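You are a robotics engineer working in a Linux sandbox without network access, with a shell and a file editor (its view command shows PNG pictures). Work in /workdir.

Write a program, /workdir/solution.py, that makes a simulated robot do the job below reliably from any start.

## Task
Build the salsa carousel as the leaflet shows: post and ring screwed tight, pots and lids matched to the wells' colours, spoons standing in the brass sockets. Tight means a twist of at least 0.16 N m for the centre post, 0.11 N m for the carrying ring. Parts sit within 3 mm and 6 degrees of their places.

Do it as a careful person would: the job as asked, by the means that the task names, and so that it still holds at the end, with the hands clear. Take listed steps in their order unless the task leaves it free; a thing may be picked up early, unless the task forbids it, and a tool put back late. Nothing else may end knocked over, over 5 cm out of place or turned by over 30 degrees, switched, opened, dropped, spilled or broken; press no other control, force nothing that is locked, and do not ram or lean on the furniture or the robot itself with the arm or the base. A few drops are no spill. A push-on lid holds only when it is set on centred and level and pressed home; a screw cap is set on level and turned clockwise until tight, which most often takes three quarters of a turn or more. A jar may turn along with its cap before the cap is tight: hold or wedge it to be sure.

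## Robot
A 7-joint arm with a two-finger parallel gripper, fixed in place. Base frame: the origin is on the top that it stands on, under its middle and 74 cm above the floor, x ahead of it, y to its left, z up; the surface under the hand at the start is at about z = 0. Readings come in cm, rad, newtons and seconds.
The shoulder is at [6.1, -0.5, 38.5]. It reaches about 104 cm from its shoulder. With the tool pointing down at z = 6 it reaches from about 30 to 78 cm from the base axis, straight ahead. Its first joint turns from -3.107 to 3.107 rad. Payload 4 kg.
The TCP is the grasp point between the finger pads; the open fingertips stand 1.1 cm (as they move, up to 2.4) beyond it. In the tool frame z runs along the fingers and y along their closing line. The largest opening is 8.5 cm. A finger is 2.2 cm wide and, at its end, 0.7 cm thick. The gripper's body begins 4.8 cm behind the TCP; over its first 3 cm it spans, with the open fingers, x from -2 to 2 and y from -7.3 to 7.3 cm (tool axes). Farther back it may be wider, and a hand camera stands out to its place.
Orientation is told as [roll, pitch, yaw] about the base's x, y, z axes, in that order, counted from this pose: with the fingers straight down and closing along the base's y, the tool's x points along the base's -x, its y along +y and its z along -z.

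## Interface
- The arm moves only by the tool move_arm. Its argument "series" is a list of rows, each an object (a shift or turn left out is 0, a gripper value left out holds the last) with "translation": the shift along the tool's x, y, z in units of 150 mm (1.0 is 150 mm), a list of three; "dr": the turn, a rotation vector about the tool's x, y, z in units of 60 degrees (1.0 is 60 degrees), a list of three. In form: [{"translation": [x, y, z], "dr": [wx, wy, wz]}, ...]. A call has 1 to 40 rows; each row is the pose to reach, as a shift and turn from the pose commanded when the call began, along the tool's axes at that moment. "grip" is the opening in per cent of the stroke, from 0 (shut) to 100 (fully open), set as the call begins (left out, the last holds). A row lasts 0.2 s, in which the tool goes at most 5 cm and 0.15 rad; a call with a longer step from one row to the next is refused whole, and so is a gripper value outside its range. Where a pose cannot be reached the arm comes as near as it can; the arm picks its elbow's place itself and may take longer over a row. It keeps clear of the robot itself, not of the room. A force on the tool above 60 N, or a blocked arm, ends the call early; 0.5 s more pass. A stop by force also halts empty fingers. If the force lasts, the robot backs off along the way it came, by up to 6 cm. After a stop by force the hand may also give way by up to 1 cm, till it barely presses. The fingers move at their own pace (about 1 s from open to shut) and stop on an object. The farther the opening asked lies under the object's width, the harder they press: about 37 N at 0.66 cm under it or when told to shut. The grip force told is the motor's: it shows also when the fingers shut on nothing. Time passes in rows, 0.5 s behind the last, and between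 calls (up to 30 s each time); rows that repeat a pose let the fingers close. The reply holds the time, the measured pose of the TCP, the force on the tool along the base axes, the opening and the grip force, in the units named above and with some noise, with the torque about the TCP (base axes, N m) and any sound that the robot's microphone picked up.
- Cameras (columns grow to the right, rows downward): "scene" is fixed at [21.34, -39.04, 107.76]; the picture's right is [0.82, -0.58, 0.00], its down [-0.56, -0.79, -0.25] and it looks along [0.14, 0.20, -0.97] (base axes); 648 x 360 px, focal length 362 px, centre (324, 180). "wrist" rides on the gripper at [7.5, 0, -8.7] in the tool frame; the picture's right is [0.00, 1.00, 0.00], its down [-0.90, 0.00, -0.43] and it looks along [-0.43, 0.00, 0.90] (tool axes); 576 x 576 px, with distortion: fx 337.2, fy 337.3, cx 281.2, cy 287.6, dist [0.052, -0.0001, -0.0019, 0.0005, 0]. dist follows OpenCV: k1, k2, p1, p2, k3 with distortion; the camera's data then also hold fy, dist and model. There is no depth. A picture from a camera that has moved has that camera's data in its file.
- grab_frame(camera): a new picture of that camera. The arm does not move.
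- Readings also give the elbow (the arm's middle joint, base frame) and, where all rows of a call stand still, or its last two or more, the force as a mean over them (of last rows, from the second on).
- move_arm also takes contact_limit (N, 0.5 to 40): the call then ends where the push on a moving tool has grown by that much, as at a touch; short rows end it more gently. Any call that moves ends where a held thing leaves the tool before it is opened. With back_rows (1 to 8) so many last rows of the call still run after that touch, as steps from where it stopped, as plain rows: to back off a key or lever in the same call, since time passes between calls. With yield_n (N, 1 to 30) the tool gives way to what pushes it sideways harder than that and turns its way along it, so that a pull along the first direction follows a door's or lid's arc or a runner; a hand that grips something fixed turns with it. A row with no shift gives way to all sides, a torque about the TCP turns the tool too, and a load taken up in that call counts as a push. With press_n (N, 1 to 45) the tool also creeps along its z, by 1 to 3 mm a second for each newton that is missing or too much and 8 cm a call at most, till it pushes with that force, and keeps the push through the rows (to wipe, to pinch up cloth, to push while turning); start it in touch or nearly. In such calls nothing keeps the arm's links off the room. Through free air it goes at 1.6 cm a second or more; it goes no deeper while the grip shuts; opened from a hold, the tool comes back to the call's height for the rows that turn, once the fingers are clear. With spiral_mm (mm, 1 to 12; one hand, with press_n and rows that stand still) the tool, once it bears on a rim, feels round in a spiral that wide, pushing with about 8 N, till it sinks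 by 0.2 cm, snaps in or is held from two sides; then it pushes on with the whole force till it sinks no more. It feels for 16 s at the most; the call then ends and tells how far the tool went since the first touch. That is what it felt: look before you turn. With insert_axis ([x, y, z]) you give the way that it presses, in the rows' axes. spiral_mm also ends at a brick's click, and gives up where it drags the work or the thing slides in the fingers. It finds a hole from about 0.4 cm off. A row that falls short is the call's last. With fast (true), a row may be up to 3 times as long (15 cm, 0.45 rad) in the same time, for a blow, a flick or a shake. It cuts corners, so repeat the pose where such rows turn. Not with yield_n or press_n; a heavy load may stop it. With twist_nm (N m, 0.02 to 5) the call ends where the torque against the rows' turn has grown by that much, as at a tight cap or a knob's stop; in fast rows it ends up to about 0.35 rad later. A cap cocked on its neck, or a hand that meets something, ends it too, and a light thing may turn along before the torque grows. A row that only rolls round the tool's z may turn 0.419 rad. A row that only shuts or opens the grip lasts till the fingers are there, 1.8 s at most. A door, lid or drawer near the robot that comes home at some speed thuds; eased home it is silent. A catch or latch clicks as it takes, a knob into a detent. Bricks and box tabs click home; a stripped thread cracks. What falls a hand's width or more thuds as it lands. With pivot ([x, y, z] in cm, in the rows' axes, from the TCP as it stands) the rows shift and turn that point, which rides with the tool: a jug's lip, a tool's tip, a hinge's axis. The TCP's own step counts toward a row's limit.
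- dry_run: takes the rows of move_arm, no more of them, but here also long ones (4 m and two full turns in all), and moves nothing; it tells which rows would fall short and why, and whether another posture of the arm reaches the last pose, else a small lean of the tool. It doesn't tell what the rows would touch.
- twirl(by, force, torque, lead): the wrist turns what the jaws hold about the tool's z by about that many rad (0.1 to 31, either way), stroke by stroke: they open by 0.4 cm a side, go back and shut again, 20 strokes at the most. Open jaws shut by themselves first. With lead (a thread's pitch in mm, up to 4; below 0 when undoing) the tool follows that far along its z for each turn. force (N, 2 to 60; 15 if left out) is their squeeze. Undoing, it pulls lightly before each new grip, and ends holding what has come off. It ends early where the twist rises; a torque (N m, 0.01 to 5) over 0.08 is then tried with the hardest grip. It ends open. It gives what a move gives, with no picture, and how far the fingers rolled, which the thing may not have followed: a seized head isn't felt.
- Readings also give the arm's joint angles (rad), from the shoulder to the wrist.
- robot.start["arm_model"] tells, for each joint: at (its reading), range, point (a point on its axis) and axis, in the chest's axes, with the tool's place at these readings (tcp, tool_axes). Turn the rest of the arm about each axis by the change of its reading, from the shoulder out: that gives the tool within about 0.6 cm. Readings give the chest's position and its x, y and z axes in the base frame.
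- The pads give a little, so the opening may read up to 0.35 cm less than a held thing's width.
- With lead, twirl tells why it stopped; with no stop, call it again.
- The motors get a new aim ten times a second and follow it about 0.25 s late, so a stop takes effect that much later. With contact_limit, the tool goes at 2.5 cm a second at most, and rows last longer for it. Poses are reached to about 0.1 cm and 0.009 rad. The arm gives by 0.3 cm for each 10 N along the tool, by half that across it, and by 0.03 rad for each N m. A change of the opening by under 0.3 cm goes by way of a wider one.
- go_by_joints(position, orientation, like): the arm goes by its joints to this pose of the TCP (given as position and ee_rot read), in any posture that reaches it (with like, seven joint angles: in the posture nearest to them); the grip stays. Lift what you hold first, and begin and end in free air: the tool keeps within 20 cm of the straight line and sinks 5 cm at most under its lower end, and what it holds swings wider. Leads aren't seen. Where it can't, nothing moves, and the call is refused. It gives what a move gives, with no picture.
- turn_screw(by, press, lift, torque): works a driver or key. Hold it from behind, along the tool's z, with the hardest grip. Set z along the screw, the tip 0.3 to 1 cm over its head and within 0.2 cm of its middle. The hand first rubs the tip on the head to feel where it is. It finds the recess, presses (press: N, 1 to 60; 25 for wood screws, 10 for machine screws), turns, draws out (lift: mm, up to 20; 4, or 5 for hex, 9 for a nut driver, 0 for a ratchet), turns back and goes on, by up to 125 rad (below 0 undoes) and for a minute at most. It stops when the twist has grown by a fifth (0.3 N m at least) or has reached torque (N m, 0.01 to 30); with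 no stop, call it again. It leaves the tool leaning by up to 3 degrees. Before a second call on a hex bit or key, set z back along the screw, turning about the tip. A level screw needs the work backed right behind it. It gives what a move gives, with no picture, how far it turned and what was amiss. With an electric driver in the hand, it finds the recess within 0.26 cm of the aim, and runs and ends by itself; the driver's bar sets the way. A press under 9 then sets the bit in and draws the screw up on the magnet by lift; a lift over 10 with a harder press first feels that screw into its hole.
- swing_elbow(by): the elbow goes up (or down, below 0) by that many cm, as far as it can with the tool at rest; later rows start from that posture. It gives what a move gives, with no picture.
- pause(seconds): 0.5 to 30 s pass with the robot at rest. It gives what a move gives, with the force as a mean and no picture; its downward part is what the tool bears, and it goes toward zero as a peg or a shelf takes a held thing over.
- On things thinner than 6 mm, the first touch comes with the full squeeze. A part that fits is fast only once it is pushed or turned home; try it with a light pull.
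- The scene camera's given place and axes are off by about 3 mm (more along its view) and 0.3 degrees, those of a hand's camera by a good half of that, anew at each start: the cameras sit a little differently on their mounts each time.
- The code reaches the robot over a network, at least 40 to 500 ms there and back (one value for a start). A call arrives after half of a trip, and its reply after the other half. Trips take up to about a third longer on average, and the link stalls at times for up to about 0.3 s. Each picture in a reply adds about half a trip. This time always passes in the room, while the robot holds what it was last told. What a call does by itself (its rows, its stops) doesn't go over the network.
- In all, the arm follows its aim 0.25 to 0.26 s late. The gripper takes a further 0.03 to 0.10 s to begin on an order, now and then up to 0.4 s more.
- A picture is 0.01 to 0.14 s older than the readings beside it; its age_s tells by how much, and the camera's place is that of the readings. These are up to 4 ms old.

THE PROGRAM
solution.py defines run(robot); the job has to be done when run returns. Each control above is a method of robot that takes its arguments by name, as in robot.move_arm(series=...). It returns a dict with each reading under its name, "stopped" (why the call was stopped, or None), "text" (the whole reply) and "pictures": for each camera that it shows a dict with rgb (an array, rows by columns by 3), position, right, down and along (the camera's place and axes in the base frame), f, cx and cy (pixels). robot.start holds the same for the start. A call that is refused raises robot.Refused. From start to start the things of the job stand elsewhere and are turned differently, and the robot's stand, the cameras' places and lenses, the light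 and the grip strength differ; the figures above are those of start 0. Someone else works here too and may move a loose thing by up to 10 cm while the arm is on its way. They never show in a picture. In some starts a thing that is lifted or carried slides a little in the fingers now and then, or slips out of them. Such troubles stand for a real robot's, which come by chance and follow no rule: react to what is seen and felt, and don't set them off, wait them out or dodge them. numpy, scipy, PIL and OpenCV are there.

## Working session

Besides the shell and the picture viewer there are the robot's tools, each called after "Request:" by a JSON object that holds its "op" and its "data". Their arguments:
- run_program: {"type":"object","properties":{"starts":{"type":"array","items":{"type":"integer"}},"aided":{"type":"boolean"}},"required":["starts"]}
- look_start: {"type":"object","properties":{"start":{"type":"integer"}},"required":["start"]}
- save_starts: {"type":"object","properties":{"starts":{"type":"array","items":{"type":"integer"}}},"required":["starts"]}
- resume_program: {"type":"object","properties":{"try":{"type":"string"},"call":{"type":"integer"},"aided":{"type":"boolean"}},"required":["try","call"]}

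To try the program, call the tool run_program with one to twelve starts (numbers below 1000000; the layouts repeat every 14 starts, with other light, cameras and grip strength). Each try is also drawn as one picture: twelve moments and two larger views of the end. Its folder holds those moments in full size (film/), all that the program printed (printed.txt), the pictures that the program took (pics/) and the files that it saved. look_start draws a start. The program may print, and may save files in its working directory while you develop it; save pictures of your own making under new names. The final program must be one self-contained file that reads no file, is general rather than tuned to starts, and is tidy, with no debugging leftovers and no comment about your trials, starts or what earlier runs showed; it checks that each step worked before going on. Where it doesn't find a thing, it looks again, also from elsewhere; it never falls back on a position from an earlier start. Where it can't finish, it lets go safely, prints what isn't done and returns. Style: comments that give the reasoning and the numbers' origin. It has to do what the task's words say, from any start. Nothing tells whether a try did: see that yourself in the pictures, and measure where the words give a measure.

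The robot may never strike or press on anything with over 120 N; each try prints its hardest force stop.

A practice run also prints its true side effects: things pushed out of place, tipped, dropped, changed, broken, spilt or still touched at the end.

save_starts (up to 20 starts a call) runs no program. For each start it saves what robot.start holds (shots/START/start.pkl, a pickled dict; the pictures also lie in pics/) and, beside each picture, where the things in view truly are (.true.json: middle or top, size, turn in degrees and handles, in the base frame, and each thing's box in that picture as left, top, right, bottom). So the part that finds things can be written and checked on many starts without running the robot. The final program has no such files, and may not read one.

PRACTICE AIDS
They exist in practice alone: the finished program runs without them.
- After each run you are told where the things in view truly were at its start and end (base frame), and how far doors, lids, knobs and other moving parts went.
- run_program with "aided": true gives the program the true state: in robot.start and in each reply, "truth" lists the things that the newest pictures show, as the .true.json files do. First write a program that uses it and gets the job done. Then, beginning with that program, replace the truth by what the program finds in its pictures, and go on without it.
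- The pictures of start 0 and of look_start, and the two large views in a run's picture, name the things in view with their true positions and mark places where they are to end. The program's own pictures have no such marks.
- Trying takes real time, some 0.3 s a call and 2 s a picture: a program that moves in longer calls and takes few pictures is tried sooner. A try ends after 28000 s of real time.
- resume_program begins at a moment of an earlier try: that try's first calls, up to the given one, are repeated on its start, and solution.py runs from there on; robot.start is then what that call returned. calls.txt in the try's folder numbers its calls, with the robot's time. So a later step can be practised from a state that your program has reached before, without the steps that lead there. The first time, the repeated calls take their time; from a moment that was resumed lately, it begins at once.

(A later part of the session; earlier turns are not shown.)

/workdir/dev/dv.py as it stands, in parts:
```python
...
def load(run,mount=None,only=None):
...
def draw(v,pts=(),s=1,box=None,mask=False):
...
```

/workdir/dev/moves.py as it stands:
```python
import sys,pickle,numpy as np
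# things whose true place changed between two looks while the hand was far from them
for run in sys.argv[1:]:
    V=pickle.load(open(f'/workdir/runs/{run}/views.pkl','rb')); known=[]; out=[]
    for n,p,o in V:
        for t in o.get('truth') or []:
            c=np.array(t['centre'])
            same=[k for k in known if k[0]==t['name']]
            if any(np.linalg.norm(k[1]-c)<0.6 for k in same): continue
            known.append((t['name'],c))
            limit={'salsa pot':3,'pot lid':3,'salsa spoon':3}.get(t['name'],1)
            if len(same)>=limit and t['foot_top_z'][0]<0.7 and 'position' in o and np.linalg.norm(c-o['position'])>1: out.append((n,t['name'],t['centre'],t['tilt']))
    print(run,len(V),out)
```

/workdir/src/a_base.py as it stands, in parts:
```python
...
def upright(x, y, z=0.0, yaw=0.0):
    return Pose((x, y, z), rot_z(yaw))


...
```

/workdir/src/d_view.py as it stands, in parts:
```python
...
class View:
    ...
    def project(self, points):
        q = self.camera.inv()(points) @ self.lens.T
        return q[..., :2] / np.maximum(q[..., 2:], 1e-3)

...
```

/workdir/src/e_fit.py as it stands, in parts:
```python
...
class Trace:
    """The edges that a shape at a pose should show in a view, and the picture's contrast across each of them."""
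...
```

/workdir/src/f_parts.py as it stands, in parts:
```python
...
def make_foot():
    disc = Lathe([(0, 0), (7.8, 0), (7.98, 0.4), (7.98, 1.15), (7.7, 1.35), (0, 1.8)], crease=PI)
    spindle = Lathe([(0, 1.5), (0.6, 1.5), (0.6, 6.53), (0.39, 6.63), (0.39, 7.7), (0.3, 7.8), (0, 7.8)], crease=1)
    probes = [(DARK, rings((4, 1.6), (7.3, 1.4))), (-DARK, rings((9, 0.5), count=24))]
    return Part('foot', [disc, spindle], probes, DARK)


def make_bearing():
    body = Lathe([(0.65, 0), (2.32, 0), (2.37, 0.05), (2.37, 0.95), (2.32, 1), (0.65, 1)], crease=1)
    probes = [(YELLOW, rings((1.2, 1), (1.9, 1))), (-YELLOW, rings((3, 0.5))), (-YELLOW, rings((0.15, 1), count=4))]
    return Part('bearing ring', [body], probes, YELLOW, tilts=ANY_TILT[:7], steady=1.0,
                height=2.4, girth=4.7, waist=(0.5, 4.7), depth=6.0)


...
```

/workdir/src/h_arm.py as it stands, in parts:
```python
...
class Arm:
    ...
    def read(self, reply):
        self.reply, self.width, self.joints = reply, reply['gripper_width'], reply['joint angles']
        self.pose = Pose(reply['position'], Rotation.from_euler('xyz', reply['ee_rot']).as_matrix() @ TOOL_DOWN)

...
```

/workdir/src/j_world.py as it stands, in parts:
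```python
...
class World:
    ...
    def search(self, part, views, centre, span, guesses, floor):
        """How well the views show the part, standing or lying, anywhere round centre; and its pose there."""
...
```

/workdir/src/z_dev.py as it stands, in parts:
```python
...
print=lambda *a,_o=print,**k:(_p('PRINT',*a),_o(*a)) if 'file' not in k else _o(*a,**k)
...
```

```bash
cd /workdir; cat > dev/stats.py <<'E'
import sys,re,glob,numpy as np,collections
runs=[r for a in sys.argv[1:] for r in sorted(glob.glob(f'/workdir/runs/{a}*'))]
sup=collections.defaultdict(list); mis=collections.defaultdict(list); held=collections.defaultdict(list); conf=collections.defaultdict(list)
for r in runs:
    L=open(r+'/log.txt').read().split('\n'); out=[]; tq=[]; sec=''
    for i,l in enumerate(L):
        if l and l[0]!=' ' and not l.startswith('PRINT'): sec=l
        if l.startswith('PRINT') and 'calls' not in l and 'is built' not in l: out.append(f'{i+1}:{l[6:]}')
        if l.startswith('TIGHTEN'):
            T=[]
            for m in L[i+1:]:
                if not m.startswith('  c'): break
                T.append(float(re.search(r' T (\S+)',m).group(1)))
            tq.append('%.2f(%d)'%(np.mean(T[-4:]),len(T)//4))
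        m=re.match(r'  seated (.*?) (True|False) .*?(\S+)/(\d+) (?:\(\d+ fits\) )?misfit (\S+)',l)
        if m:
            k=re.sub(r'yellow |red |green | \d','',m[1]); sup[k].append(float(m[3])); mis[k].append(float(m[5]))
            if m[2]=='False': out.append(f'{i+1}:unseated {m[1]} {m[3]} {m[5]}')
        m=re.match(r'  measure_held (.*?) (True|False) (\S+)/(\d+)',l)
        if m:
            held[re.sub(r'yellow |red |green | \d','',m[1])].append(float(m[3]))
            if m[2]=='True': out.append(f'{i+1}:slid {m[1]}')
        m=re.match(r'  confirm (.*?)  (\S+)/(\d+)',l)
        if m: conf[re.sub(r'yellow |red |green | \d','',m[1])].append(float(m[2]))
        if 'BIG' in l: out.append(f'{i+1}:BIG')
        if 'spiral_mm' in l: out.append(f'{i+1}:spiral {sec}')
        if 'go_by' in l or 'out of reach' in l: out.append(f'{i+1}:reach')
    print(r.split('/')[-1],tq,' | '.join(out))
for k in sup: print('%-14s seated sup min %.2f p10 %.2f  misfit max %.2f p90 %.2f | held min %.2f p10 %.2f | conf min %.2f p10 %.2f'%(k,min(sup[k]),np.percentile(sup[k],10),max(mis[k]),np.percentile(mis[k],90),min(held[k]),np.percentile(held[k],10),min(conf[k]),np.percentile(conf[k],10)))
E
python dev/stats.py 018_; python dev/moves.py $(cd runs; ls -d 018_*) | sed "s/('[^']*', 'taco shell'[^)]*),\? \?//g" | cut -c1-300
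```

```text
018_start14 ['0.25(9)', '0.16(3)'] 68:unseated bearing ring 0.84 1.61 | 136:spiral SET_IN centre post | 257:spiral SET_IN carrying ring | 499:unseated red lid 0.88 1.07 | 592:BIG
018_start15 ['0.25(5)', '0.17(5)'] 67:unseated bearing ring 0.82 1.31 | 89:turntable: the turntable is not where it was | 128:turntable: it slipped out of the fingers | 525:spiral SET_IN yellow lid | 565:unseated red lid 0.85 1.29 | 715:unseated spoon 3 0.90 1.02
018_start16 ['0.23(6)', '0.16(5)'] 14:BIG | 15:BIG | 66:spiral SET_IN bearing ring | 74:unseated bearing ring 0.76 1.49 | 144:spiral SET_IN centre post | 345:unseated carrying ring 0.61 1.59 | 581:spiral SET_IN spoon 1
018_start18 ['0.25(5)', '0.15(4)'] 13:BIG | 63:spiral SET_IN bearing ring | 71:unseated bearing ring 0.82 1.41 | 109:spiral SET_IN turntable | 143:spiral SET_IN centre post | 498:spiral SET_IN red lid | 506:unseated red lid 0.85 1.16
018_start19 ['0.21(7)', '0.18(6)'] 68:unseated bearing ring 0.91 1.48 | 139:spiral SET_IN centre post | 506:unseated red lid 0.85 1.57 | 547:unseated green lid 0.70 1.61 | 660:spiral SET_IN spoon 3
018_start20 ['0.22(4)', '0.15(3)'] 14:BIG | 70:unseated bearing ring 0.78 1.24 | 327:unseated carrying ring 0.61 1.94 | 500:unseated red lid 0.85 1.41 | 542:unseated green lid 0.77 1.39 | 653:spiral SET_IN spoon 3
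018_start22 ['0.26(8)', '0.15(5)'] 13:BIG | 64:spiral SET_IN bearing ring | 72:unseated bearing ring 0.84 1.34 | 110:spiral SET_IN turntable | 357:unseated carrying ring 0.77 1.43 | 564:unseated green lid 0.83 1.12 | 607:spiral SET_IN spoon 1 | 609:spiral SET_IN spoon 1 | 617:unseated spoon 1 0.86 1.14
018_start23 ['0.26(5)', '0.18(4)'] 66:unseated bearing ring 0.83 1.45 | 77:unseated bearing ring 0.87 1.36 | 78:bearing ring: it is not in its seat | 116:slid bearing ring | 159:spiral SET_IN turntable | 376:unseated carrying ring 0.77 1.27 | 534:red lid: it slipped out of the fingers | 642:spiral SET_IN spoon 1 | 650:unseated spoon 1 0.88 1.22
018_start24 ['0.20(8)', '0.16(6)'] 63:spiral SET_IN bearing ring | 71:unseated bearing ring 0.93 1.20 | 107:spiral SET_IN turntable | 352:unseated carrying ring 0.89 1.25
018_start25 ['0.23(7)', '0.15(4)'] 61:spiral SET_IN bearing ring | 69:unseated bearing ring 0.86 1.13 | 103:spiral SET_IN turntable | 518:unseated green lid 0.81 1.32
018_start26 ['0.24(8)', '0.16(6)'] 13:BIG | 69:unseated bearing ring 0.81 1.62 | 440:yellow lid: the yellow lid is not where it was
018_start27 ['0.23(10)', '0.15(4)'] 71:unseated bearing ring 0.96 1.12 | 110:spiral SET_IN turntable | 445:green pot: it slipped out of the fingers | 595:unseated green lid 0.82 1.53
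bearing ring   seated sup min 0.76 p10 0.79  misfit max 1.62 p90 1.49 | held min 0.61 p10 0.81 | conf min 0.69 p10 0.75
turntable      seated sup min 0.86 p10 0.87  misfit max 0.21 p90 0.17 | held min 0.81 p10 0.82 | conf min 0.66 p10 0.85
centre post    seated sup min 0.85 p10 0.89  misfit max 0.64 p90 0.59 | held min 0.77 p10 0.78 | conf min 0.63 p10 0.70
carrying ring  seated sup min 0.61 p10 0.73  misfit max 1.94 p90 1.30 | held min 0.70 p10 0.87 | conf min 0.71 p10 0.73
pot            seated sup min 0.68 p10 0.81  misfit max 0.88 p90 0.51 | held min 0.47 p10 0.71 | conf min 0.60 p10 0.72
lid            seated sup min 0.70 p10 0.81  misfit max 1.61 p90 1.12 | held min 0.88 p10 0.92 | conf min 0.84 p10 0.89
spoon          seated sup min 0.69 p10 0.78  misfit max 1.22 p90 0.81 | held min 0.72 p10 0.80 | conf min 0.71 p10 0.80
018_start14 71 []
018_start15 92 [('56_take_turntable', 'turntable', [-0.9, 38.2, 1.9], 0), ]
018_start16 74 []
018_start18 74 []
018_start19 78 []
018_start20 82 []
018_start22 82 []
018_start23 95 [('403_locate_redlid', 'pot lid', [59.5, 30.4, 1.7], 0)]
018_start24 74 []
018_start25 74 []
018_start26 77 [('338_take_yellowlid', 'pot lid', [59.5, 29.5, 1.7], 0)]
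018_start27 81 [('357_locate_greenpot', 'salsa pot', [57.8, 18.4, 2.6], 0)]
```

```bash
cd /workdir; sed -n 76,175p runs/018_start15/log.txt | cut -c1-210
```

```text
  c 49 look
  confirm foot  0.93/814  [29.5,24.89,0.0] err [-0.0,-0.01,0.0] tilt 0.0/0  
  seated bearing ring True 0.80/258 misfit 0.81 off [0.02,-0.04,0.11] [29.5,24.89,1.8] err [-0.1,-0.01,0.0] tilt 0.0/0  
TAKE turntable
  c 50 move_ 1 {'grip': 62.4} [27.55,24.97,23.91] [0.0,0.0,-0.07] F [0.1,0.0,0.1] T 0.02 w 5.36 j [-0.6,0.3,0.7,1.9] t 99.1  
  c 51 move_ 15  [4.2,32.61,14.67] [0.0,-0.0,-1.72] F [0.6,0.1,-0.3] T -0.01 w 5.36 j [-0.0,0.0,0.4,-0.2] t 102.8  
  c 52 move_ 1  [4.31,32.59,11.31] [0.0,-0.0,-1.72] F [0.5,0.2,0.0] T 0.03 w 5.36 j [-0.0,0.0,0.3,-0.2] t 103.6  
  c 53 look
  confirm turntable  0.94/804  [4.18,32.6,0.0] err [-0.02,0.0,0.03] yaw 0.5 tilt 0.0/0  
  c 54 move_ 2  [4.18,32.72,7.85] [0.0,-0.0,-1.72] F [0.5,-0.4,0.4] T -0.01 w 5.36 j [-0.0,0.0,0.2,-0.2] t 104.9  
  c 55 move_ 2 {'contact_limit': 4} [4.33,32.6,4.2] [0.0,-0.0,-1.72] F [0.2,0.0,0.6] T 0.02 w 5.36 j [-0.0,0.0,0.0,-0.2] t 107.0  
  c 56 look
  !! confirm Trouble('the turntable is not where it was') 0.10/642 0.12/660 0.10/631 (37 fits)
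PRINT turntable: the turntable is not where it was
RECOVER 
  c 57 move_ 1 {'grip': 74.8} [4.33,32.61,4.22] [0.0,-0.0,-1.72] F [0.0,-0.0,-0.0] T -0.04 w 6.35 j [-0.0,0.0,0.0,-0.2] t 112.3  
  c 58 move_ 3  [4.23,32.43,10.17] [0.0,0.0,-1.72] F [-0.1,-0.7,-0.5] T 0.02 w 6.35 j [-0.0,0.0,0.2,-0.2] t 113.5  
LOCATE turntable
  c 59 move_ 2  [4.21,32.43,14.3] [0.0,0.0,-1.72] F [0.0,-0.3,0.2] T 0.0 w 6.35 j [-0.0,0.0,0.4,-0.2] t 114.7  
  c 60 move_ 18  [6.39,31.44,23.72] [-0.0,-0.0,2.62] F [-0.1,-0.4,-0.7] T -0.03 w 6.35 j [-0.2,0.1,0.7,-2.2] t 120.2  
  c 61 look
  c 62 move_ 13  [5.65,34.52,23.75] [0.0,-0.0,-2.26] F [-1.1,-0.2,0.6] T 0.03 w 6.35 j [-0.5,0.3,0.8,-1.0] t 123.8  
  c 63 look
  c 64 move_ 15  [2.08,34.28,23.81] [0.0,0.0,-0.66] F [0.3,0.5,-0.2] T 0.0 w 6.35 j [-1.0,0.6,0.9,0.2] t 127.8  
  c 65 look
  c 66 swing 0 {'by': 3.2} [2.07,34.28,23.83] [0.0,0.0,-0.66] F [0.3,1.2,0.0] T -0.02 w 6.35 j [-0.4,0.2,0.7,0.6] t 130.1  
  c 67 move_ 13  [6.03,34.26,22.78] [-0.0,0.2,0.74] F [-0.3,-0.4,0.2] T 0.02 w 6.35 j [-0.8,0.4,0.9,2.0] t 133.3  
  c 68 look
  search turntable  0.94/3054 0.94/3053 0.94/3054 (61 fits) worth 0.94 at [-0.97,38.16,1.93] tilt 0    
  locate turntable    [-0.97,38.16,0.0] err [-0.07,-0.04,0.03] yaw 0.5 tilt 0.0/0  
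  c 69 swing 0 {'by': 3.1} [5.99,34.24,22.75] [-0.0,0.2,0.74] F [-0.1,0.0,0.2] T -0.02 w 6.35 j [-0.3,0.0,0.9,2.4] t 165.2  
  c 70 move_ 10  [27.01,25.42,23.87] [-0.0,0.0,-0.27] F [-0.2,0.2,0.2] T 0.01 w 6.35 j [0.0,-0.0,0.7,2.0] t 167.9  
  c 71 look
  confirm foot  0.94/203  [29.46,24.86,0.0] err [-0.04,-0.04,0.0] tilt 0.0/0  
TAKE turntable
  c 72 move_ 1 {'grip': 62.4} [27.03,25.46,23.85] [-0.0,0.0,-0.27] F [-0.1,0.1,-0.0] T 0.02 w 5.37 j [0.0,-0.0,0.7,2.0] t 169.5  
  c 73 move_ 13  [-1.1,38.31,14.59] [0.0,0.0,-1.72] F [-0.4,0.2,-0.3] T 0.04 w 5.37 j [0.0,-0.0,0.5,-0.3] t 174.1  
  c 74 move_ 1  [-1.02,38.43,11.14] [-0.0,-0.0,-1.72] F [-0.3,0.3,-1.2] T 0.01 w 5.37 j [0.0,-0.0,0.4,-0.3] t 175.1  
  c 75 look
  confirm turntable  0.93/798  [-0.99,38.15,0.0] err [-0.09,-0.05,0.03] yaw 0.5 tilt 0.0/0  
  c 76 move_ 2  [-0.91,38.14,7.73] [-0.0,-0.0,-1.72] F [0.6,-0.6,-0.1] T 0.0 w 5.37 j [0.0,-0.0,0.3,-0.3] t 176.5  
  c 77 move_ 2 {'contact_limit': 4} [-0.99,38.06,4.22] [-0.0,0.0,-1.72] F [0.2,0.6,1.4] T -0.02 w 5.37 j [0.0,-0.0,0.2,-0.3] t 178.5  
  c 78 look
  confirm turntable  0.87/639  [-0.98,38.19,0.0] err [-0.08,-0.01,0.03] yaw 0.5 tilt 0.0/0  
  c 79 move_ 1  [-0.99,38.16,4.09] [-0.0,0.0,-1.72] F [-0.1,0.5,0.1] T 0.02 w 5.37 j [0.0,-0.0,0.2,-0.3] t 179.6  
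  c 80 move_ 1  [-0.99,38.16,4.1] [-0.0,0.0,-1.72] F [0.7,0.2,-0.3] T 0.01 w 5.37 j [0.0,-0.0,0.2,-0.3] t 180.4  
  c 81 move_ 1 {'grip': 0.0} [-0.99,38.16,4.11] [0.0,0.0,-1.72] F [0.2,0.2,0.5] T -0.06 w 3.46 j [0.0,-0.0,0.2,-0.3] t 181.7  
LIFT turntable
  c 82 move_ 1  [-1.01,38.2,4.96] [-0.0,0.0,-1.72] F [-1.0,0.8,-1.9] T -0.02 w 3.46 j [0.0,-0.0,0.2,-0.3] t 182.7  
SET_IN turntable
  c 83 move_ 2  [-1.0,38.09,7.58] [-0.0,0.0,-1.72] F [-0.2,0.3,0.3] T 0.02 w 1.76 j [0.0,-0.0,0.3,-0.3] t 184.2  
  c 84 pause 0 {'seconds': 1.0} [-1.0,38.09,7.53] [-0.0,0.0,-1.72] F [0.2,-0.1,0.0] T -0.02 w 0.0 j [0.0,-0.0,0.3,-0.3] t 185.8  
PRINT turntable: it slipped out of the fingers
RECOVER 
  c 85 move_ 1 {'grip': 11.8} [-1.0,38.09,7.53] [-0.0,0.0,-1.72] F [0.2,-0.0,-0.1] T 0.01 w 0.99 j [0.0,-0.0,0.3,-0.3] t 186.8  
  c 86 move_ 3  [-1.14,38.26,13.6] [-0.0,0.0,-1.72] F [0.5,0.9,-0.6] T 0.02 w 0.99 j [0.0,-0.0,0.5,-0.3] t 188.0  
LOCATE turntable
  c 87 move_ 1  [-0.99,38.17,14.96] [-0.0,0.0,-1.72] F [-0.3,0.0,-0.7] T 0.01 w 0.99 j [0.0,-0.0,0.5,-0.3] t 188.9  
  c 88 move_ 17  [1.38,37.06,23.96] [-0.01,0.0,2.75] F [-0.2,-0.6,0.7] T -0.01 w 0.99 j [-0.4,0.2,0.8,-2.3] t 194.2  
  c 89 look
  c 90 move_ 13  [0.39,40.22,23.79] [0.0,0.0,-2.13] F [-0.3,0.0,0.2] T 0.0 w 0.99 j [-0.8,0.5,0.9,-1.2] t 197.8  
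  c 91 look
  c 92 move_ 15  [-3.3,39.38,23.91] [0.0,0.0,-0.54] F [0.3,-1.3,-0.7] T 0.02 w 0.99 j [-1.2,0.8,1.1,0.0] t 201.8  
  c 93 look
  c 94 swing 0 {'by': 7.3} [-3.33,39.38,23.92] [0.0,0.0,-0.53] F [-0.7,0.1,0.9] T -0.02 w 0.99 j [-0.6,0.4,0.9,0.4] t 204.0  
  c 95 move_ 13  [-2.66,36.14,23.86] [0.0,-0.0,0.87] F [0.8,-0.2,-1.4] T 0.02 w 0.99 j [-1.0,0.7,0.9,1.5] t 207.2  
  c 96 look
  search turntable  0.93/2865 0.94/2863 0.93/2861 (61 fits) worth 0.93 at [-1.04,38.3,1.93] tilt 0    
  locate turntable    [-1.04,38.3,0.0] err [-0.04,0.0,0.03] yaw 0.3 tilt 0.0/0  
  c 97 swing 0 {'by': 4.6} [-2.7,36.13,23.87] [0.0,-0.0,0.87] F [0.0,0.3,0.2] T 0.02 w 0.99 j [-0.6,0.3,0.8,1.8] t 239.0  
  c 98 move_ 16  [27.68,26.82,23.91] [0.0,0.0,-0.87] F [0.4,0.2,0.1] T -0.03 w 0.99 j [-0.1,0.1,0.7,1.3] t 242.9  
  c 99 look
  confirm foot  0.90/186  [29.48,24.9,0.0] err [-0.02,0.0,0.0] tilt 0.0/0  
TAKE turntable
  c 100 move_ 1 {'grip': 62.4} [27.69,26.82,23.91] [0.0,0.0,-0.87] F [-0.1,-0.1,0.1] T -0.02 w 5.31 j [-0.1,0.1,0.7,1.3] t 244.8  
  c 101 move_ 11  [-0.86,38.35,14.54] [0.0,-0.01,-1.72] F [0.0,-0.2,0.2] T 0.0 w 5.31 j [-0.0,0.0,0.5,-0.3] t 248.3  
  c 102 move_ 1  [-0.82,38.21,11.14] [0.0,-0.0,-1.72] F [-0.1,-0.5,-0.3] T -0.01 w 5.31 j [-0.0,0.0,0.4,-0.3] t 249.2  
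  c 103 look
  confirm turntable  0.92/805  [-1.02,38.31,0.0] err [-0.02,0.01,0.03] yaw 0.2 tilt 0.0/0  
  c 104 move_ 2  [-1.0,38.11,7.74] [-0.0,-0.0,-1.72] F [-0.3,0.1,-0.3] T -0.02 w 5.31 j [-0.0,0.0,0.3,-0.4] t 250.5  
  c 105 move_ 2 {'contact_limit': 4} [-0.98,38.2,4.37] [-0.0,0.0,-1.72] F [-0.6,-0.1,-0.4] T -0.02 w 5.31 j [-0.0,0.0,0.2,-0.4] t 252.5  
  c 106 look
  confirm turntable  0.83/646  [-1.03,38.3,0.0] err [-0.03,0.0,0.03] yaw 0.2 tilt 0.0/0  
  c 107 move_ 1  [-1.01,38.29,4.29] [-0.0,0.0,-1.72] F [-1.5,-0.1,-0.4] T 0.0 w 5.31 j [-0.0,0.0,0.2,-0.4] t 253.7  
  c 108 move_ 1  [-1.01,38.27,4.28] [-0.0,0.0,-1.72] F [0.2,-1.0,-0.1] T -0.03 w 5.31 j [-0.0,0.0,0.2,-0.4] t 254.5  
  c 109 move_ 1 {'grip': 0.0} [-1.07,38.26,4.21] [0.0,0.0,-1.73] F [-0.1,-0.3,0.1] T 0.06 w 3.51 j [-0.0,0.0,0.2,-0.4] t 255.7  
LIFT turntable
  c 110 move_ 1  [-1.15,38.2,5.01] [0.0,0.0,-1.73] F [0.3,-0.1,-3.6] T -0.03 w 3.51 j [-0.0,0.0,0.2,-0.4] t 256.7  
SET_IN turntable
  c 111 move_ 2  [-1.22,38.25,7.8] [0.0,0.0,-1.73] F [-0.1,-0.5,-4.4] T 0.01 w 3.51 j [-0.0,0.0,0.3,-0.4] t 258.2  
  c 112 move_ 15  [29.45,24.95,14.87] [0.0,0.0,-2.36] F [0.5,-0.6,-4.2] T 0.03 w 3.51 j [0.1,-0.1,0.4,0.0] t 261.8  
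  c 113 look
  measure_held turntable False 0.86/562  [29.39,24.95,10.69] err [-0.11,-0.05,0.02] yaw -0.0 tilt 0.2/0 hand [0.06,-0.03,4.18][0.002,0.0,-1.0] 
  c 114 move_ 2 {'contact_limit': 5} [29.38,24.8,12.41] [0.0,0.0,-2.36] F [-0.2,-0.2,-2.2] T -0.01 w 3.51 j [0.0,-0.1,0.3,0.0] t 263.7  
  c 115 move_ 1  [29.35,24.81,12.5] [0.0,0.0,-2.36] F [0.0,0.6,-3.3] T 0.01 w 3.51 j [0.0,-0.1,0.3,0.0] t 264.5  
  c 116 move_ 1  [29.35,24.81,12.5] [0.0,0.0,-2.36] F [0.0,-0.1,-2.8] T 0.0 w 3.51 j [0.0,-0.1,0.3,0.0] t 265.3  
  c 117 move_ 16 {'contact_limit': 5} [29.5,24.9,7.0] [0.0,0.0,-2.36] F [0.2,0.2,-3.1] T -0.01 w 3.51 j [0.0,-0.1,0.2,0.1] t 269.1 STOP row 16: the force on the tool changed by as much as was asked; the command
LET_GO turntable
  c 118 move_ 1 {'grip': 53.1} [29.51,24.9,7.0] [0.0,0.0,-2.36] F [0.0,-0.1,-0.6] T -0.01 w 4.55 j [0.0,-0.1,0.2,0.1] t 270.1  
  c 119 move_ 3  [29.37,24.92,13.2] [0.0,0.0,-2.36] F [0.2,0.4,-1.0] T 0.01 w 4.55 j [0.0,-0.1,0.4,0.0] t 271.4  
```

```bash
cd /workdir; sed -n 52,135p runs/018_start23/log.txt | cut -c1-210; echo; sed -n 522,560p runs/018_start23/log.txt | cut -c1-200
```

```text
  c 31 move_ 1  [21.44,38.62,5.47] [0.0,0.0,-1.57] F [0.0,-0.1,-1.5] T -0.02 w 4.72 j [-0.1,0.2,0.3,0.2] t 77.0  
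  c 32 move_ 9  [29.41,24.65,13.37] [0.0,0.0,-2.36] F [0.1,0.1,-2.4] T 0.02 w 4.72 j [0.0,0.0,0.4,-0.0] t 79.7  
  c 33 look
  measure_held bearing ring False 0.88/69  [29.47,24.68,10.95] err [-0.03,-0.12,0.05] tilt 0.5/0 hand [0.11,-0.02,2.45][0.001,-0.0,-1.0] 
  confirm foot  0.89/166  [29.49,24.7,0.0] err [-0.01,-0.0,0.0] tilt 0.0/0  
  c 34 move_ 2 {'contact_limit': 5} [29.42,24.66,10.78] [0.0,0.0,-2.36] F [-1.0,0.2,-1.3] T -0.02 w 4.72 j [0.0,0.0,0.3,-0.0] t 82.4  
  c 35 move_ 1  [29.43,24.65,10.76] [-0.0,0.0,-2.36] F [-0.1,0.8,-1.4] T 0.0 w 4.72 j [-0.0,0.0,0.3,-0.0] t 83.5  
  c 36 move_ 19 {'contact_limit': 5} [29.43,24.57,4.24] [-0.0,0.0,-2.36] F [-1.0,-0.9,1.3] T -0.03 w 4.72 j [-0.0,0.0,0.1,-0.0] t 88.1 STOP row 19: the force on the tool changed by as much as was asked; the com
LET_GO bearing ring
  c 37 move_ 1 {'grip': 67.3} [29.43,24.57,4.24] [-0.0,0.0,-2.36] F [0.2,0.0,0.1] T 0.0 w 5.76 j [-0.0,0.0,0.1,-0.0] t 89.5  
  c 38 move_ 3  [29.44,24.56,10.23] [-0.0,0.0,-2.36] F [0.6,-1.0,-0.1] T -0.02 w 5.76 j [-0.0,0.0,0.3,-0.0] t 91.1  
VERIFY bearing ring
  c 39 look
  confirm foot  0.89/225  [29.48,24.67,0.0] err [-0.02,-0.03,0.0] tilt 0.0/0  
  seated bearing ring False 0.83/65 misfit 1.45 off [0.06,-0.19,0.01] [29.48,24.67,1.8] err [-0.02,-0.03,0.0] tilt 0.0/0  
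  c 40 move_ 2  [29.44,24.62,14.49] [-0.0,0.0,-2.36] F [0.1,-0.5,0.6] T -0.01 w 5.76 j [-0.0,0.0,0.4,-0.0] t 93.4  
  c 41 move_ 19  [30.0,22.85,23.87] [0.0,-0.0,1.81] F [0.4,0.5,-0.3] T -0.02 w 5.76 j [0.7,-0.3,0.7,-1.7] t 98.2  
  c 42 look
  c 43 move_ 13  [31.35,24.83,23.91] [0.01,-0.0,-3.08] F [0.2,-0.3,-0.3] T -0.03 w 5.76 j [0.3,-0.2,0.8,-0.5] t 102.5  
  c 44 look
  c 45 move_ 15  [29.26,26.57,23.91] [-0.0,-0.0,-1.48] F [-0.8,0.3,-0.3] T 0.0 w 5.76 j [-0.1,0.0,0.7,0.8] t 107.3  
  c 46 look
  c 47 move_ 13  [27.63,24.87,23.86] [-0.0,0.0,-0.07] F [-0.3,-0.4,-0.5] T -0.01 w 5.76 j [-0.4,0.2,0.7,2.0] t 111.7  
  c 48 look
  confirm foot  0.89/815  [29.47,24.66,0.0] err [-0.03,-0.04,0.0] tilt 0.0/0  
  seated bearing ring False 0.87/257 misfit 1.36 off [0.06,-0.04,0.17] [29.47,24.66,1.8] err [-0.03,-0.04,0.0] tilt 0.0/0  
PRINT bearing ring: it is not in its seat
RECOVER 
  c 49 move_ 1 {'grip': 79.5} [27.64,24.89,23.86] [0.0,0.0,-0.07] F [0.0,0.4,-0.0] T 0.0 w 6.75 j [-0.4,0.2,0.7,2.0] t 114.2  
  c 50 move_ 3  [27.58,24.84,30.0] [0.0,0.0,-0.07] F [-0.6,0.6,0.3] T 0.02 w 6.75 j [-0.5,0.1,0.9,2.1] t 115.7  
LOCATE bearing ring
  c 51 move_ 1  [26.87,24.88,29.88] [0.0,0.0,-0.07] F [0.3,0.4,0.0] T -0.01 w 6.75 j [-0.5,0.1,0.9,2.1] t 117.0  
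  c 52 move_ 2  [26.86,24.94,23.85] [0.0,0.0,-0.07] F [-0.3,0.9,-0.7] T -0.02 w 6.75 j [-0.5,0.2,0.7,2.0] t 118.4  
  c 53 look
  c 54 move_ 13  [29.26,27.23,23.92] [0.0,-0.0,-1.48] F [0.9,0.4,-1.3] T -0.01 w 6.75 j [-0.1,0.0,0.7,0.8] t 122.7  
  c 55 look
  c 56 move_ 15  [32.04,24.78,23.94] [-0.0,0.0,-3.08] F [-0.3,-0.4,0.5] T 0.01 w 6.75 j [0.3,-0.2,0.8,-0.5] t 127.4  
  c 57 look
  c 58 move_ 13  [30.04,22.11,23.89] [-0.0,-0.0,1.81] F [0.7,-0.5,0.5] T -0.02 w 6.75 j [0.7,-0.3,0.7,-1.7] t 131.8  
  c 59 look
  search bearing ring  0.80/247 0.84/246 0.78/257 (23 fits) worth 0.84 at [29.49,24.6,2.61] tilt 13    
  locate bearing ring    [29.53,24.7,2.12] err [-0.01,-0.1,0.31] tilt 12.7/0  
  c 60 move_ 4  [31.02,22.59,23.89] [0.0,0.0,2.21] F [0.9,0.4,0.2] T 0.03 w 6.75 j [0.6,-0.3,0.8,-1.4] t 140.6  
  c 61 look
  confirm foot  0.94/198  [29.5,24.65,0.0] err [-0.0,-0.05,0.0] tilt 0.0/0  
TAKE bearing ring
  c 62 move_ 1 {'grip': 76.5} [31.01,22.57,23.92] [0.0,0.0,2.21] F [0.2,0.0,-0.2] T 0.02 w 6.53 j [0.6,-0.3,0.7,-1.4] t 143.2  
  c 63 move_ 16  [28.66,22.85,14.84] [-0.08,0.21,-2.36] F [0.2,-0.4,-1.1] T -0.01 w 6.53 j [-0.2,-0.1,0.0,0.2] t 147.3  
  c 64 move_ 2  [28.69,22.81,11.29] [-0.08,0.21,-2.37] F [-0.1,0.1,0.0] T 0.01 w 6.53 j [-0.2,-0.1,-0.1,0.2] t 148.6  
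  c 65 look
  confirm bearing ring  0.94/70  [29.55,24.7,2.12] err [-0.01,-0.09,0.31] tilt 12.7/0  
  c 66 move_ 2  [28.91,23.62,7.84] [-0.08,0.21,-2.52] F [0.9,0.5,-0.3] T 0.01 w 6.53 j [-0.2,-0.2,-0.3,0.1] t 150.7  
  c 67 move_ 2 {'contact_limit': 4} [29.29,24.18,4.4] [-0.08,0.21,-2.52] F [0.0,-0.5,0.5] T 0.01 w 6.53 j [-0.2,-0.2,-0.4,0.1] t 153.0  
  c 68 look
  confirm bearing ring  0.73/66  [29.54,24.69,2.12] err [-0.05,-0.08,0.31] tilt 12.7/0  
  c 69 move_ 4  [29.16,24.39,4.56] [-0.08,0.22,-2.89] F [0.0,-0.4,-0.2] T 0.0 w 6.53 j [-0.2,-0.5,-0.4,-0.1] t 155.5  
  c 70 move_ 1  [29.13,24.37,4.54] [-0.07,0.22,-2.89] F [-0.1,0.1,-0.4] T 0.01 w 6.53 j [-0.2,-0.5,-0.4,-0.1] t 156.6  
  c 71 move_ 1 {'grip': 0.0} [29.1,24.39,4.51] [-0.08,0.21,-2.89] F [0.4,1.2,0.4] T 0.01 w 4.69 j [-0.2,-0.5,-0.4,-0.1] t 158.8  
LIFT bearing ring
  c 72 move_ 1  [29.05,24.38,5.24] [-0.08,0.21,-2.89] F [0.4,0.1,-1.2] T 0.01 w 4.69 j [-0.2,-0.5,-0.4,-0.1] t 160.0  
SET_IN bearing ring
  c 73 move_ 4  [29.1,24.49,13.48] [-0.08,0.21,-2.89] F [0.7,0.1,-1.1] T 0.02 w 4.69 j [0.1,-0.6,-0.0,0.0] t 161.9  
  c 74 move_ 6  [29.57,24.62,13.31] [-0.0,0.0,-2.36] F [0.0,-0.3,-1.8] T -0.01 w 4.69 j [0.2,-0.3,0.4,0.3] t 164.2  
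  c 75 look
  measure_held bearing ring True 0.61/70 0.85/73 0.16/90 (62 fits)  [29.49,24.51,10.6] err [-0.04,-0.02,0.09] tilt 11.6/12 hand [-0.03,-0.01,2.74][0.2,-0.0,-0.98] 
  confirm foot  0.96/157  [29.5,24.68,0.0] err [0.0,-0.02,0.0] tilt 0.0/0  
  c 76 move_ 1  [29.5,24.62,13.77] [-0.0,0.0,-2.36] F [-0.3,0.4,-1.6] T -0.02 w 4.69 j [0.2,-0.3,0.4,0.3] t 167.5  
  c 77 move_ 8  [29.45,24.22,13.6] [0.0,0.2,-1.57] F [-0.6,0.3,-2.3] T 0.0 w 4.69 j [-0.3,-0.0,0.1,0.9] t 170.1  
  c 78 look
  measure_held bearing ring False 0.80/74  [29.44,24.64,10.94] err [-0.06,-0.06,0.04] tilt 0.2/4 hand [-0.03,-0.02,2.74][0.197,-0.0,-0.98] 
  confirm foot  0.90/133  [29.48,24.68,0.0] err [-0.02,-0.02,0.0] tilt 0.0/0  
  c 79 move_ 2 {'contact_limit': 5} [29.52,24.11,10.93] [0.0,0.2,-1.57] F [0.3,-0.4,-2.0] T 0.02 w 4.69 j [-0.3,-0.0,0.0,0.9] t 172.8  
  c 80 move_ 1  [29.52,24.12,10.98] [0.0,0.2,-1.57] F [0.0,-0.7,-0.9] T -0.02 w 4.69 j [-0.3,-0.0,0.0,0.9] t 173.9  
  c 81 move_ 18 {'contact_limit': 5} [29.55,24.17,4.68] [0.0,0.2,-1.57] F [0.0,-1.2,-1.6] T 0.01 w 4.69 j [-0.2,0.0,-0.2,0.9] t 178.2 STOP row 17: the force on the tool changed by as much as was asked; the comm
LET_GO bearing ring
  c 82 move_ 1 {'grip': 66.9} [29.56,24.17,4.69] [0.0,0.2,-1.57] F [-0.2,0.1,-0.2] T -0.04 w 5.7 j [-0.2,0.0,-0.2,0.9] t 179.5  
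  c 83 move_ 3  [29.49,22.86,10.55] [0.0,0.2,-1.57] F [0.1,-1.2,0.6] T 0.0 w 5.7 j [-0.3,0.0,-0.0,0.9] t 181.1  
VERIFY bearing ring
  c 84 look
  confirm foot  0.91/204  [29.49,24.68,0.0] err [-0.01,-0.02,0.0] tilt 0.0/0  
  seated bearing ring True 0.93/74 misfit 0.65 off [-0.03,0.05,0.06] [29.49,24.68,1.8] err [-0.11,-0.02,0.0] tilt 0.0/0  
TAKE turntable
  c 85 move_ 1 {'grip': 62.4} [29.46,22.9,10.51] [0.0,0.2,-1.56] F [-0.1,-0.1,0.1] T 0.0 w 5.32 j [-0.3,0.0,-0.0,0.9] t 183.8  
  c 86 move_ 2  [29.53,22.96,14.71] [0.0,0.2,-1.56] F [0.6,0.6,-0.2] T -0.01 w 5.32 j [-0.3,0.0,0.2,0.9] t 185.2  

  c 390 move_ 2 {'contact_limit': 4} [66.81,27.91,4.22] [0.0,-0.1,-1.31] F [-0.5,-0.2,-0.1] T -0.03 w 3.62 j [-0.1,0.2,1.1,1.3] t 768.2  
  c 391 look
  confirm red lid  0.87/79  [66.9,27.9,0.0] err [0.0,0.0,0.01] tilt 0.0/0  
  c 392 move_ 1  [66.81,27.9,4.21] [0.0,-0.1,-1.31] F [0.5,-0.3,0.4] T -0.03 w 3.62 j [-0.1,0.2,1.1,1.3] t 770.1  
  c 393 move_ 1  [66.86,27.96,4.2] [0.0,-0.1,-1.31] F [0.3,-0.1,-0.4] T -0.01 w 3.62 j [-0.1,0.2,1.1,1.3] t 771.2  
  c 394 move_ 1 {'grip': 0.0} [66.87,27.96,4.22] [0.0,-0.1,-1.31] F [-0.3,-0.1,-0.0] T 0.01 w 1.72 j [-0.1,0.2,1.1,1.3] t 773.0  
LIFT red lid
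  c 395 move_ 1  [66.85,27.93,4.98] [0.0,-0.1,-1.31] F [0.5,0.7,-0.4] T -0.01 w 1.72 j [-0.1,0.2,1.1,1.3] t 774.3  
SET_IN red lid
  c 396 move_ 1  [66.87,27.93,7.26] [0.0,-0.1,-1.31] F [-0.2,-0.3,-0.3] T -0.04 w 1.72 j [-0.1,0.2,1.1,1.3] t 775.8  
  c 397 move_ 22  [54.17,32.92,16.66] [0.01,-0.1,-1.03] F [0.4,0.9,1.7] T 0.0 w 0.0 j [-0.1,0.2,1.0,1.3] t 778.5 STOP row 9: the held thing left the tool; the commanded pose is now the measured one 
  c 398 pause 0 {'seconds': 1.0} [54.28,32.69,16.45] [0.01,-0.1,-1.03] F [-0.2,-0.0,-0.2] T 0.01 w 0.0 j [-0.1,0.2,1.0,1.3] t 780.4  
PRINT red lid: it slipped out of the fingers
RECOVER 
  c 399 move_ 1 {'grip': 11.8} [54.28,32.69,16.45] [0.01,-0.1,-1.03] F [-0.1,-0.0,0.1] T -0.02 w 0.98 j [-0.1,0.2,1.0,1.3] t 781.7  
  c 400 move_ 3  [53.93,33.1,22.43] [0.01,-0.1,-1.03] F [-0.1,0.9,0.4] T -0.01 w 0.98 j [-0.1,0.2,1.1,1.3] t 783.3  
LOCATE red lid
  c 401 move_ 1  [53.93,33.11,22.86] [0.01,-0.1,-1.03] F [0.1,0.1,-0.6] T 0.02 w 0.98 j [-0.1,0.2,1.1,1.3] t 784.6  
  c 402 move_ 7  [52.0,33.34,23.85] [0.0,0.0,-0.29] F [-0.1,-0.5,0.0] T 0.02 w 0.98 j [-0.4,0.3,1.1,2.0] t 786.8  
  c 403 look
  c 404 move_ 13  [54.67,35.17,23.77] [-0.0,-0.0,-1.69] F [0.3,0.5,0.9] T 0.01 w 0.98 j [-0.0,0.0,1.2,0.8] t 791.3  
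  c 405 look
  c 406 move_ 15  [56.91,32.19,23.83] [-0.0,-0.0,2.99] F [0.8,0.4,0.3] T -0.02 w 0.98 j [0.4,-0.3,1.2,-0.5] t 796.0  
  c 407 look
  c 408 move_ 13  [54.38,30.12,23.81] [-0.0,0.0,1.59] F [-0.1,0.5,-0.4] T -0.04 w 0.98 j [0.7,-0.5,1.2,-1.7] t 800.4  
  c 409 look
  search red lid  0.89/325 0.90/326 0.89/325 (24 fits) worth 0.89 at [59.43,30.37,1.71] tilt 0    
  locate red lid    [59.43,30.37,0.0] err [-0.07,-0.03,0.01] tilt 0.0/0  
  c 410 swing 0 {'by': 2.7} [54.45,30.06,23.9] [-0.0,0.0,1.59] F [-0.1,-0.9,-0.5] T -0.02 w 0.98 j [0.3,-0.2,1.1,-1.9] t 813.9  
  c 411 move_ 9  [25.46,30.03,21.92] [0.0,0.4,2.21] F [0.6,0.5,0.2] T 0.01 w 0.98 j [0.3,0.2,0.9,-2.3] t 816.8  
  c 412 look
  confirm turntable  0.89/355  [29.52,24.72,2.8] err [-0.08,-0.08,0.03] yaw 0.1 tilt 0.0/0  
TAKE red lid
  c 413 move_ 1 {'grip': 41.8} [25.48,30.01,21.92] [-0.0,0.4,2.21] F [-0.0,-0.1,0.2] T 0.0 w 3.59 j [0.3,0.2,0.9,-2.3] t 819.4  
  c 414 move_ 13  [60.17,30.52,14.91] [0.0,-0.1,-2.8] F [0.0,-0.8,-0.5] T 0.0 w 3.59 j [-0.2,0.2,1.2,-0.3] t 823.2  
  c 415 move_ 2  [60.03,30.64,11.19] [0.0,-0.1,-2.8] F [0.5,-0.9,1.3] T 0.04 w 3.59 j [-0.2,0.2,1.2,-0.3] t 824.5  
  c 416 look
  confirm red lid  0.94/104  [59.4,30.38,0.0] err [-0.1,-0.02,0.01] tilt 0.0/0  
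  c 417 move_ 2  [59.7,30.53,7.66] [0.0,-0.1,-2.8] F [0.2,0.1,0.8] T 0.01 w 3.59 j [-0.2,0.2,1.1,-0.3] t 826.5  
```

```bash
cd /workdir; cat dev/dv.py; sed -n 1,200p dev/t10.py | head -50
```

```text
import sys,pickle,glob,os
def load_src(*names):
    code=''.join(open(f).read() for f in sorted(glob.glob('/workdir/src/[a-y]_*.py')) if not names or os.path.basename(f)[0] in names)
    g={}; exec(compile(code,'src','exec'),g); return g
globals().update(load_src())
from geo import tile
def tool_of(o): return Pose(o['position'],Rotation.from_euler('xyz',o['ee_rot']).as_matrix()@TOOL_DOWN)
def load(run,mount=None,only=None):
    mount=np.zeros(6) if mount is None else mount; V={}
    for n,p,o in pickle.load(open(f'/workdir/runs/{run}/views.pkl','rb')):
        if only and not only(n): continue
        if p['rgb'].ndim<3: p['rgb']=cv2.imdecode(p['rgb'],1)
        if p['rgb'].shape[0]!=576: continue
        if 'position' not in o:
            cam=Pose(p['position'],np.array([p['right'],p['down'],p['along']]).T); t=cam*Pose((7.5,0,-8.7),np.array([[0,1,0],[-0.9026,0,-0.4305],[-0.4305,0,0.9026]]).T).inv()
            o=dict(o,position=t.p,ee_rot=Rotation.from_matrix(t.R@TOOL_DOWN).as_euler('xyz'),gripper_width=8.5)
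        v=View(p,tool_of(o),o['gripper_width'],o.get('mount',mount)); v.truth=o.get('truth'); v.o=o; v.name=n; V[n]=v
    return V
def draw(v,pts=(),s=1,box=None,mask=False):
    im=np.uint8(v.soft[:,:,::-1].clip(0,255)).copy()
    if mask: im[v.free<0.5]=im[v.free<0.5]//2+np.uint8([90,0,0])
    x0,y0,x1,y1=box or (0,0,576,576)
    im=cv2.resize(im[y0:y1,x0:x1],None,fx=s,fy=s,interpolation=cv2.INTER_CUBIC)
    for uv,c in pts:
        for u in uv: cv2.circle(im,(int((u[0]-x0+0.5)*s*16-8),int((u[1]-y0+0.5)*s*16-8)),14,c,-1,cv2.LINE_AA,4)
    im=np.ascontiguousarray(im[::-1,::-1]); cv2.putText(im,getattr(v,'name',''),(4,14),0,0.5,(0,255,255),1); return im
from dv import *
import re
mk={'bearing':make_bearing,'turntable':make_turntable,'post':make_post,'ring':make_ring,'pot':lambda:make_pot('red'),'lid':lambda:make_lid('red'),'spoon':lambda:make_spoon(1)}
KEY={'bearing':'bearing ring','turntable':'turntable','post':'centre post','ring':'carrying ring','pot':'salsa pot','lid':'pot lid','spoon':'salsa spoon'}
def worth(f): return f.count/max(f.support,1e-3)*(f.support-0.6)
for r in sys.argv[1:]:
  V=load('015_start'+r,only=lambda n:'set_in' in n)
  for n,v in V.items():
    k=[k for k in mk if k in n][0]; part=mk[k]()
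    t=min((t for t in v.truth if t['name']==KEY[k]),key=lambda t:np.linalg.norm(t['centre']-v.tool.p))
    mid=np.array([0,0,5.4]) if k=='spoon' else part.middle
    P=upright(*(t['centre']-mid),np.radians(t['yaw'])+{'turntable':PI/2,'spoon':-PI/2}.get(k,0))
    off=v.tool.inv()*P; h=v.from_hand(); pad=Pose((0,0,1.2)); out=[]
    for slide in ((0,0,0),(0,0.25,0),(0.2,0,0),(0,0,0.06),(0,0.5,0.05)):
        prior=(pad*Pose((slide[0],0,slide[1]),rot([0,slide[2],0]))*pad.inv()).inv()*off
        near=fit([h],part.bodies,prior,(0.08,0.08,0.08,0,0.012,0),pad)
        far=fit([h],part.bodies,prior,(0.5,0.12,0.7,0,0.12,0),pad)
        e=lambda f:(f.pose.p-off.p)[[0,2]]
        out.append('%.2f/%.2f'%(near.support,far.support)+(' n%d e%s%s'%(near.count,e(near).round(2),e(far).round(2)) if not any(slide) else ' %.2f'%np.abs(e(far)).max()))
    print(r,k[:5].ljust(5),t['tilt'],' | '.join(out),flush=True)
```

```bash
cd /workdir/dev; export OMP_NUM_THREADS=1; cat > t12.py <<'E'
from dv import *
V=load('018_start23',only=lambda n:'verify_bearing' in n)
b=make_bearing(); f=make_foot(); P=upright(29.5,24.7,1.8); F=upright(29.5,24.7,0)
ims=[]
for n,v in list(V.items())[:3]:
    c=v.project(P(b.middle)).astype(int); h=90 if n.startswith('39') else 45
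    box=(max(c[0]-h,0),max(c[1]-h,0),max(c[0]-h,0)+2*h,max(c[1]-h,0)+2*h)
    t=Trace(v,b.bodies,P,[(f.bodies,F)],3)
    ims+= [draw(v,[],225/h,box),draw(v,[(t.uv,(0,0,255))],225/h,box)]
cv2.imwrite('/tmp/a.png',np.vstack([np.hstack(ims[0::2]),np.hstack(ims[1::2])]))
E
python t12.py
```

```text
(no output)
```

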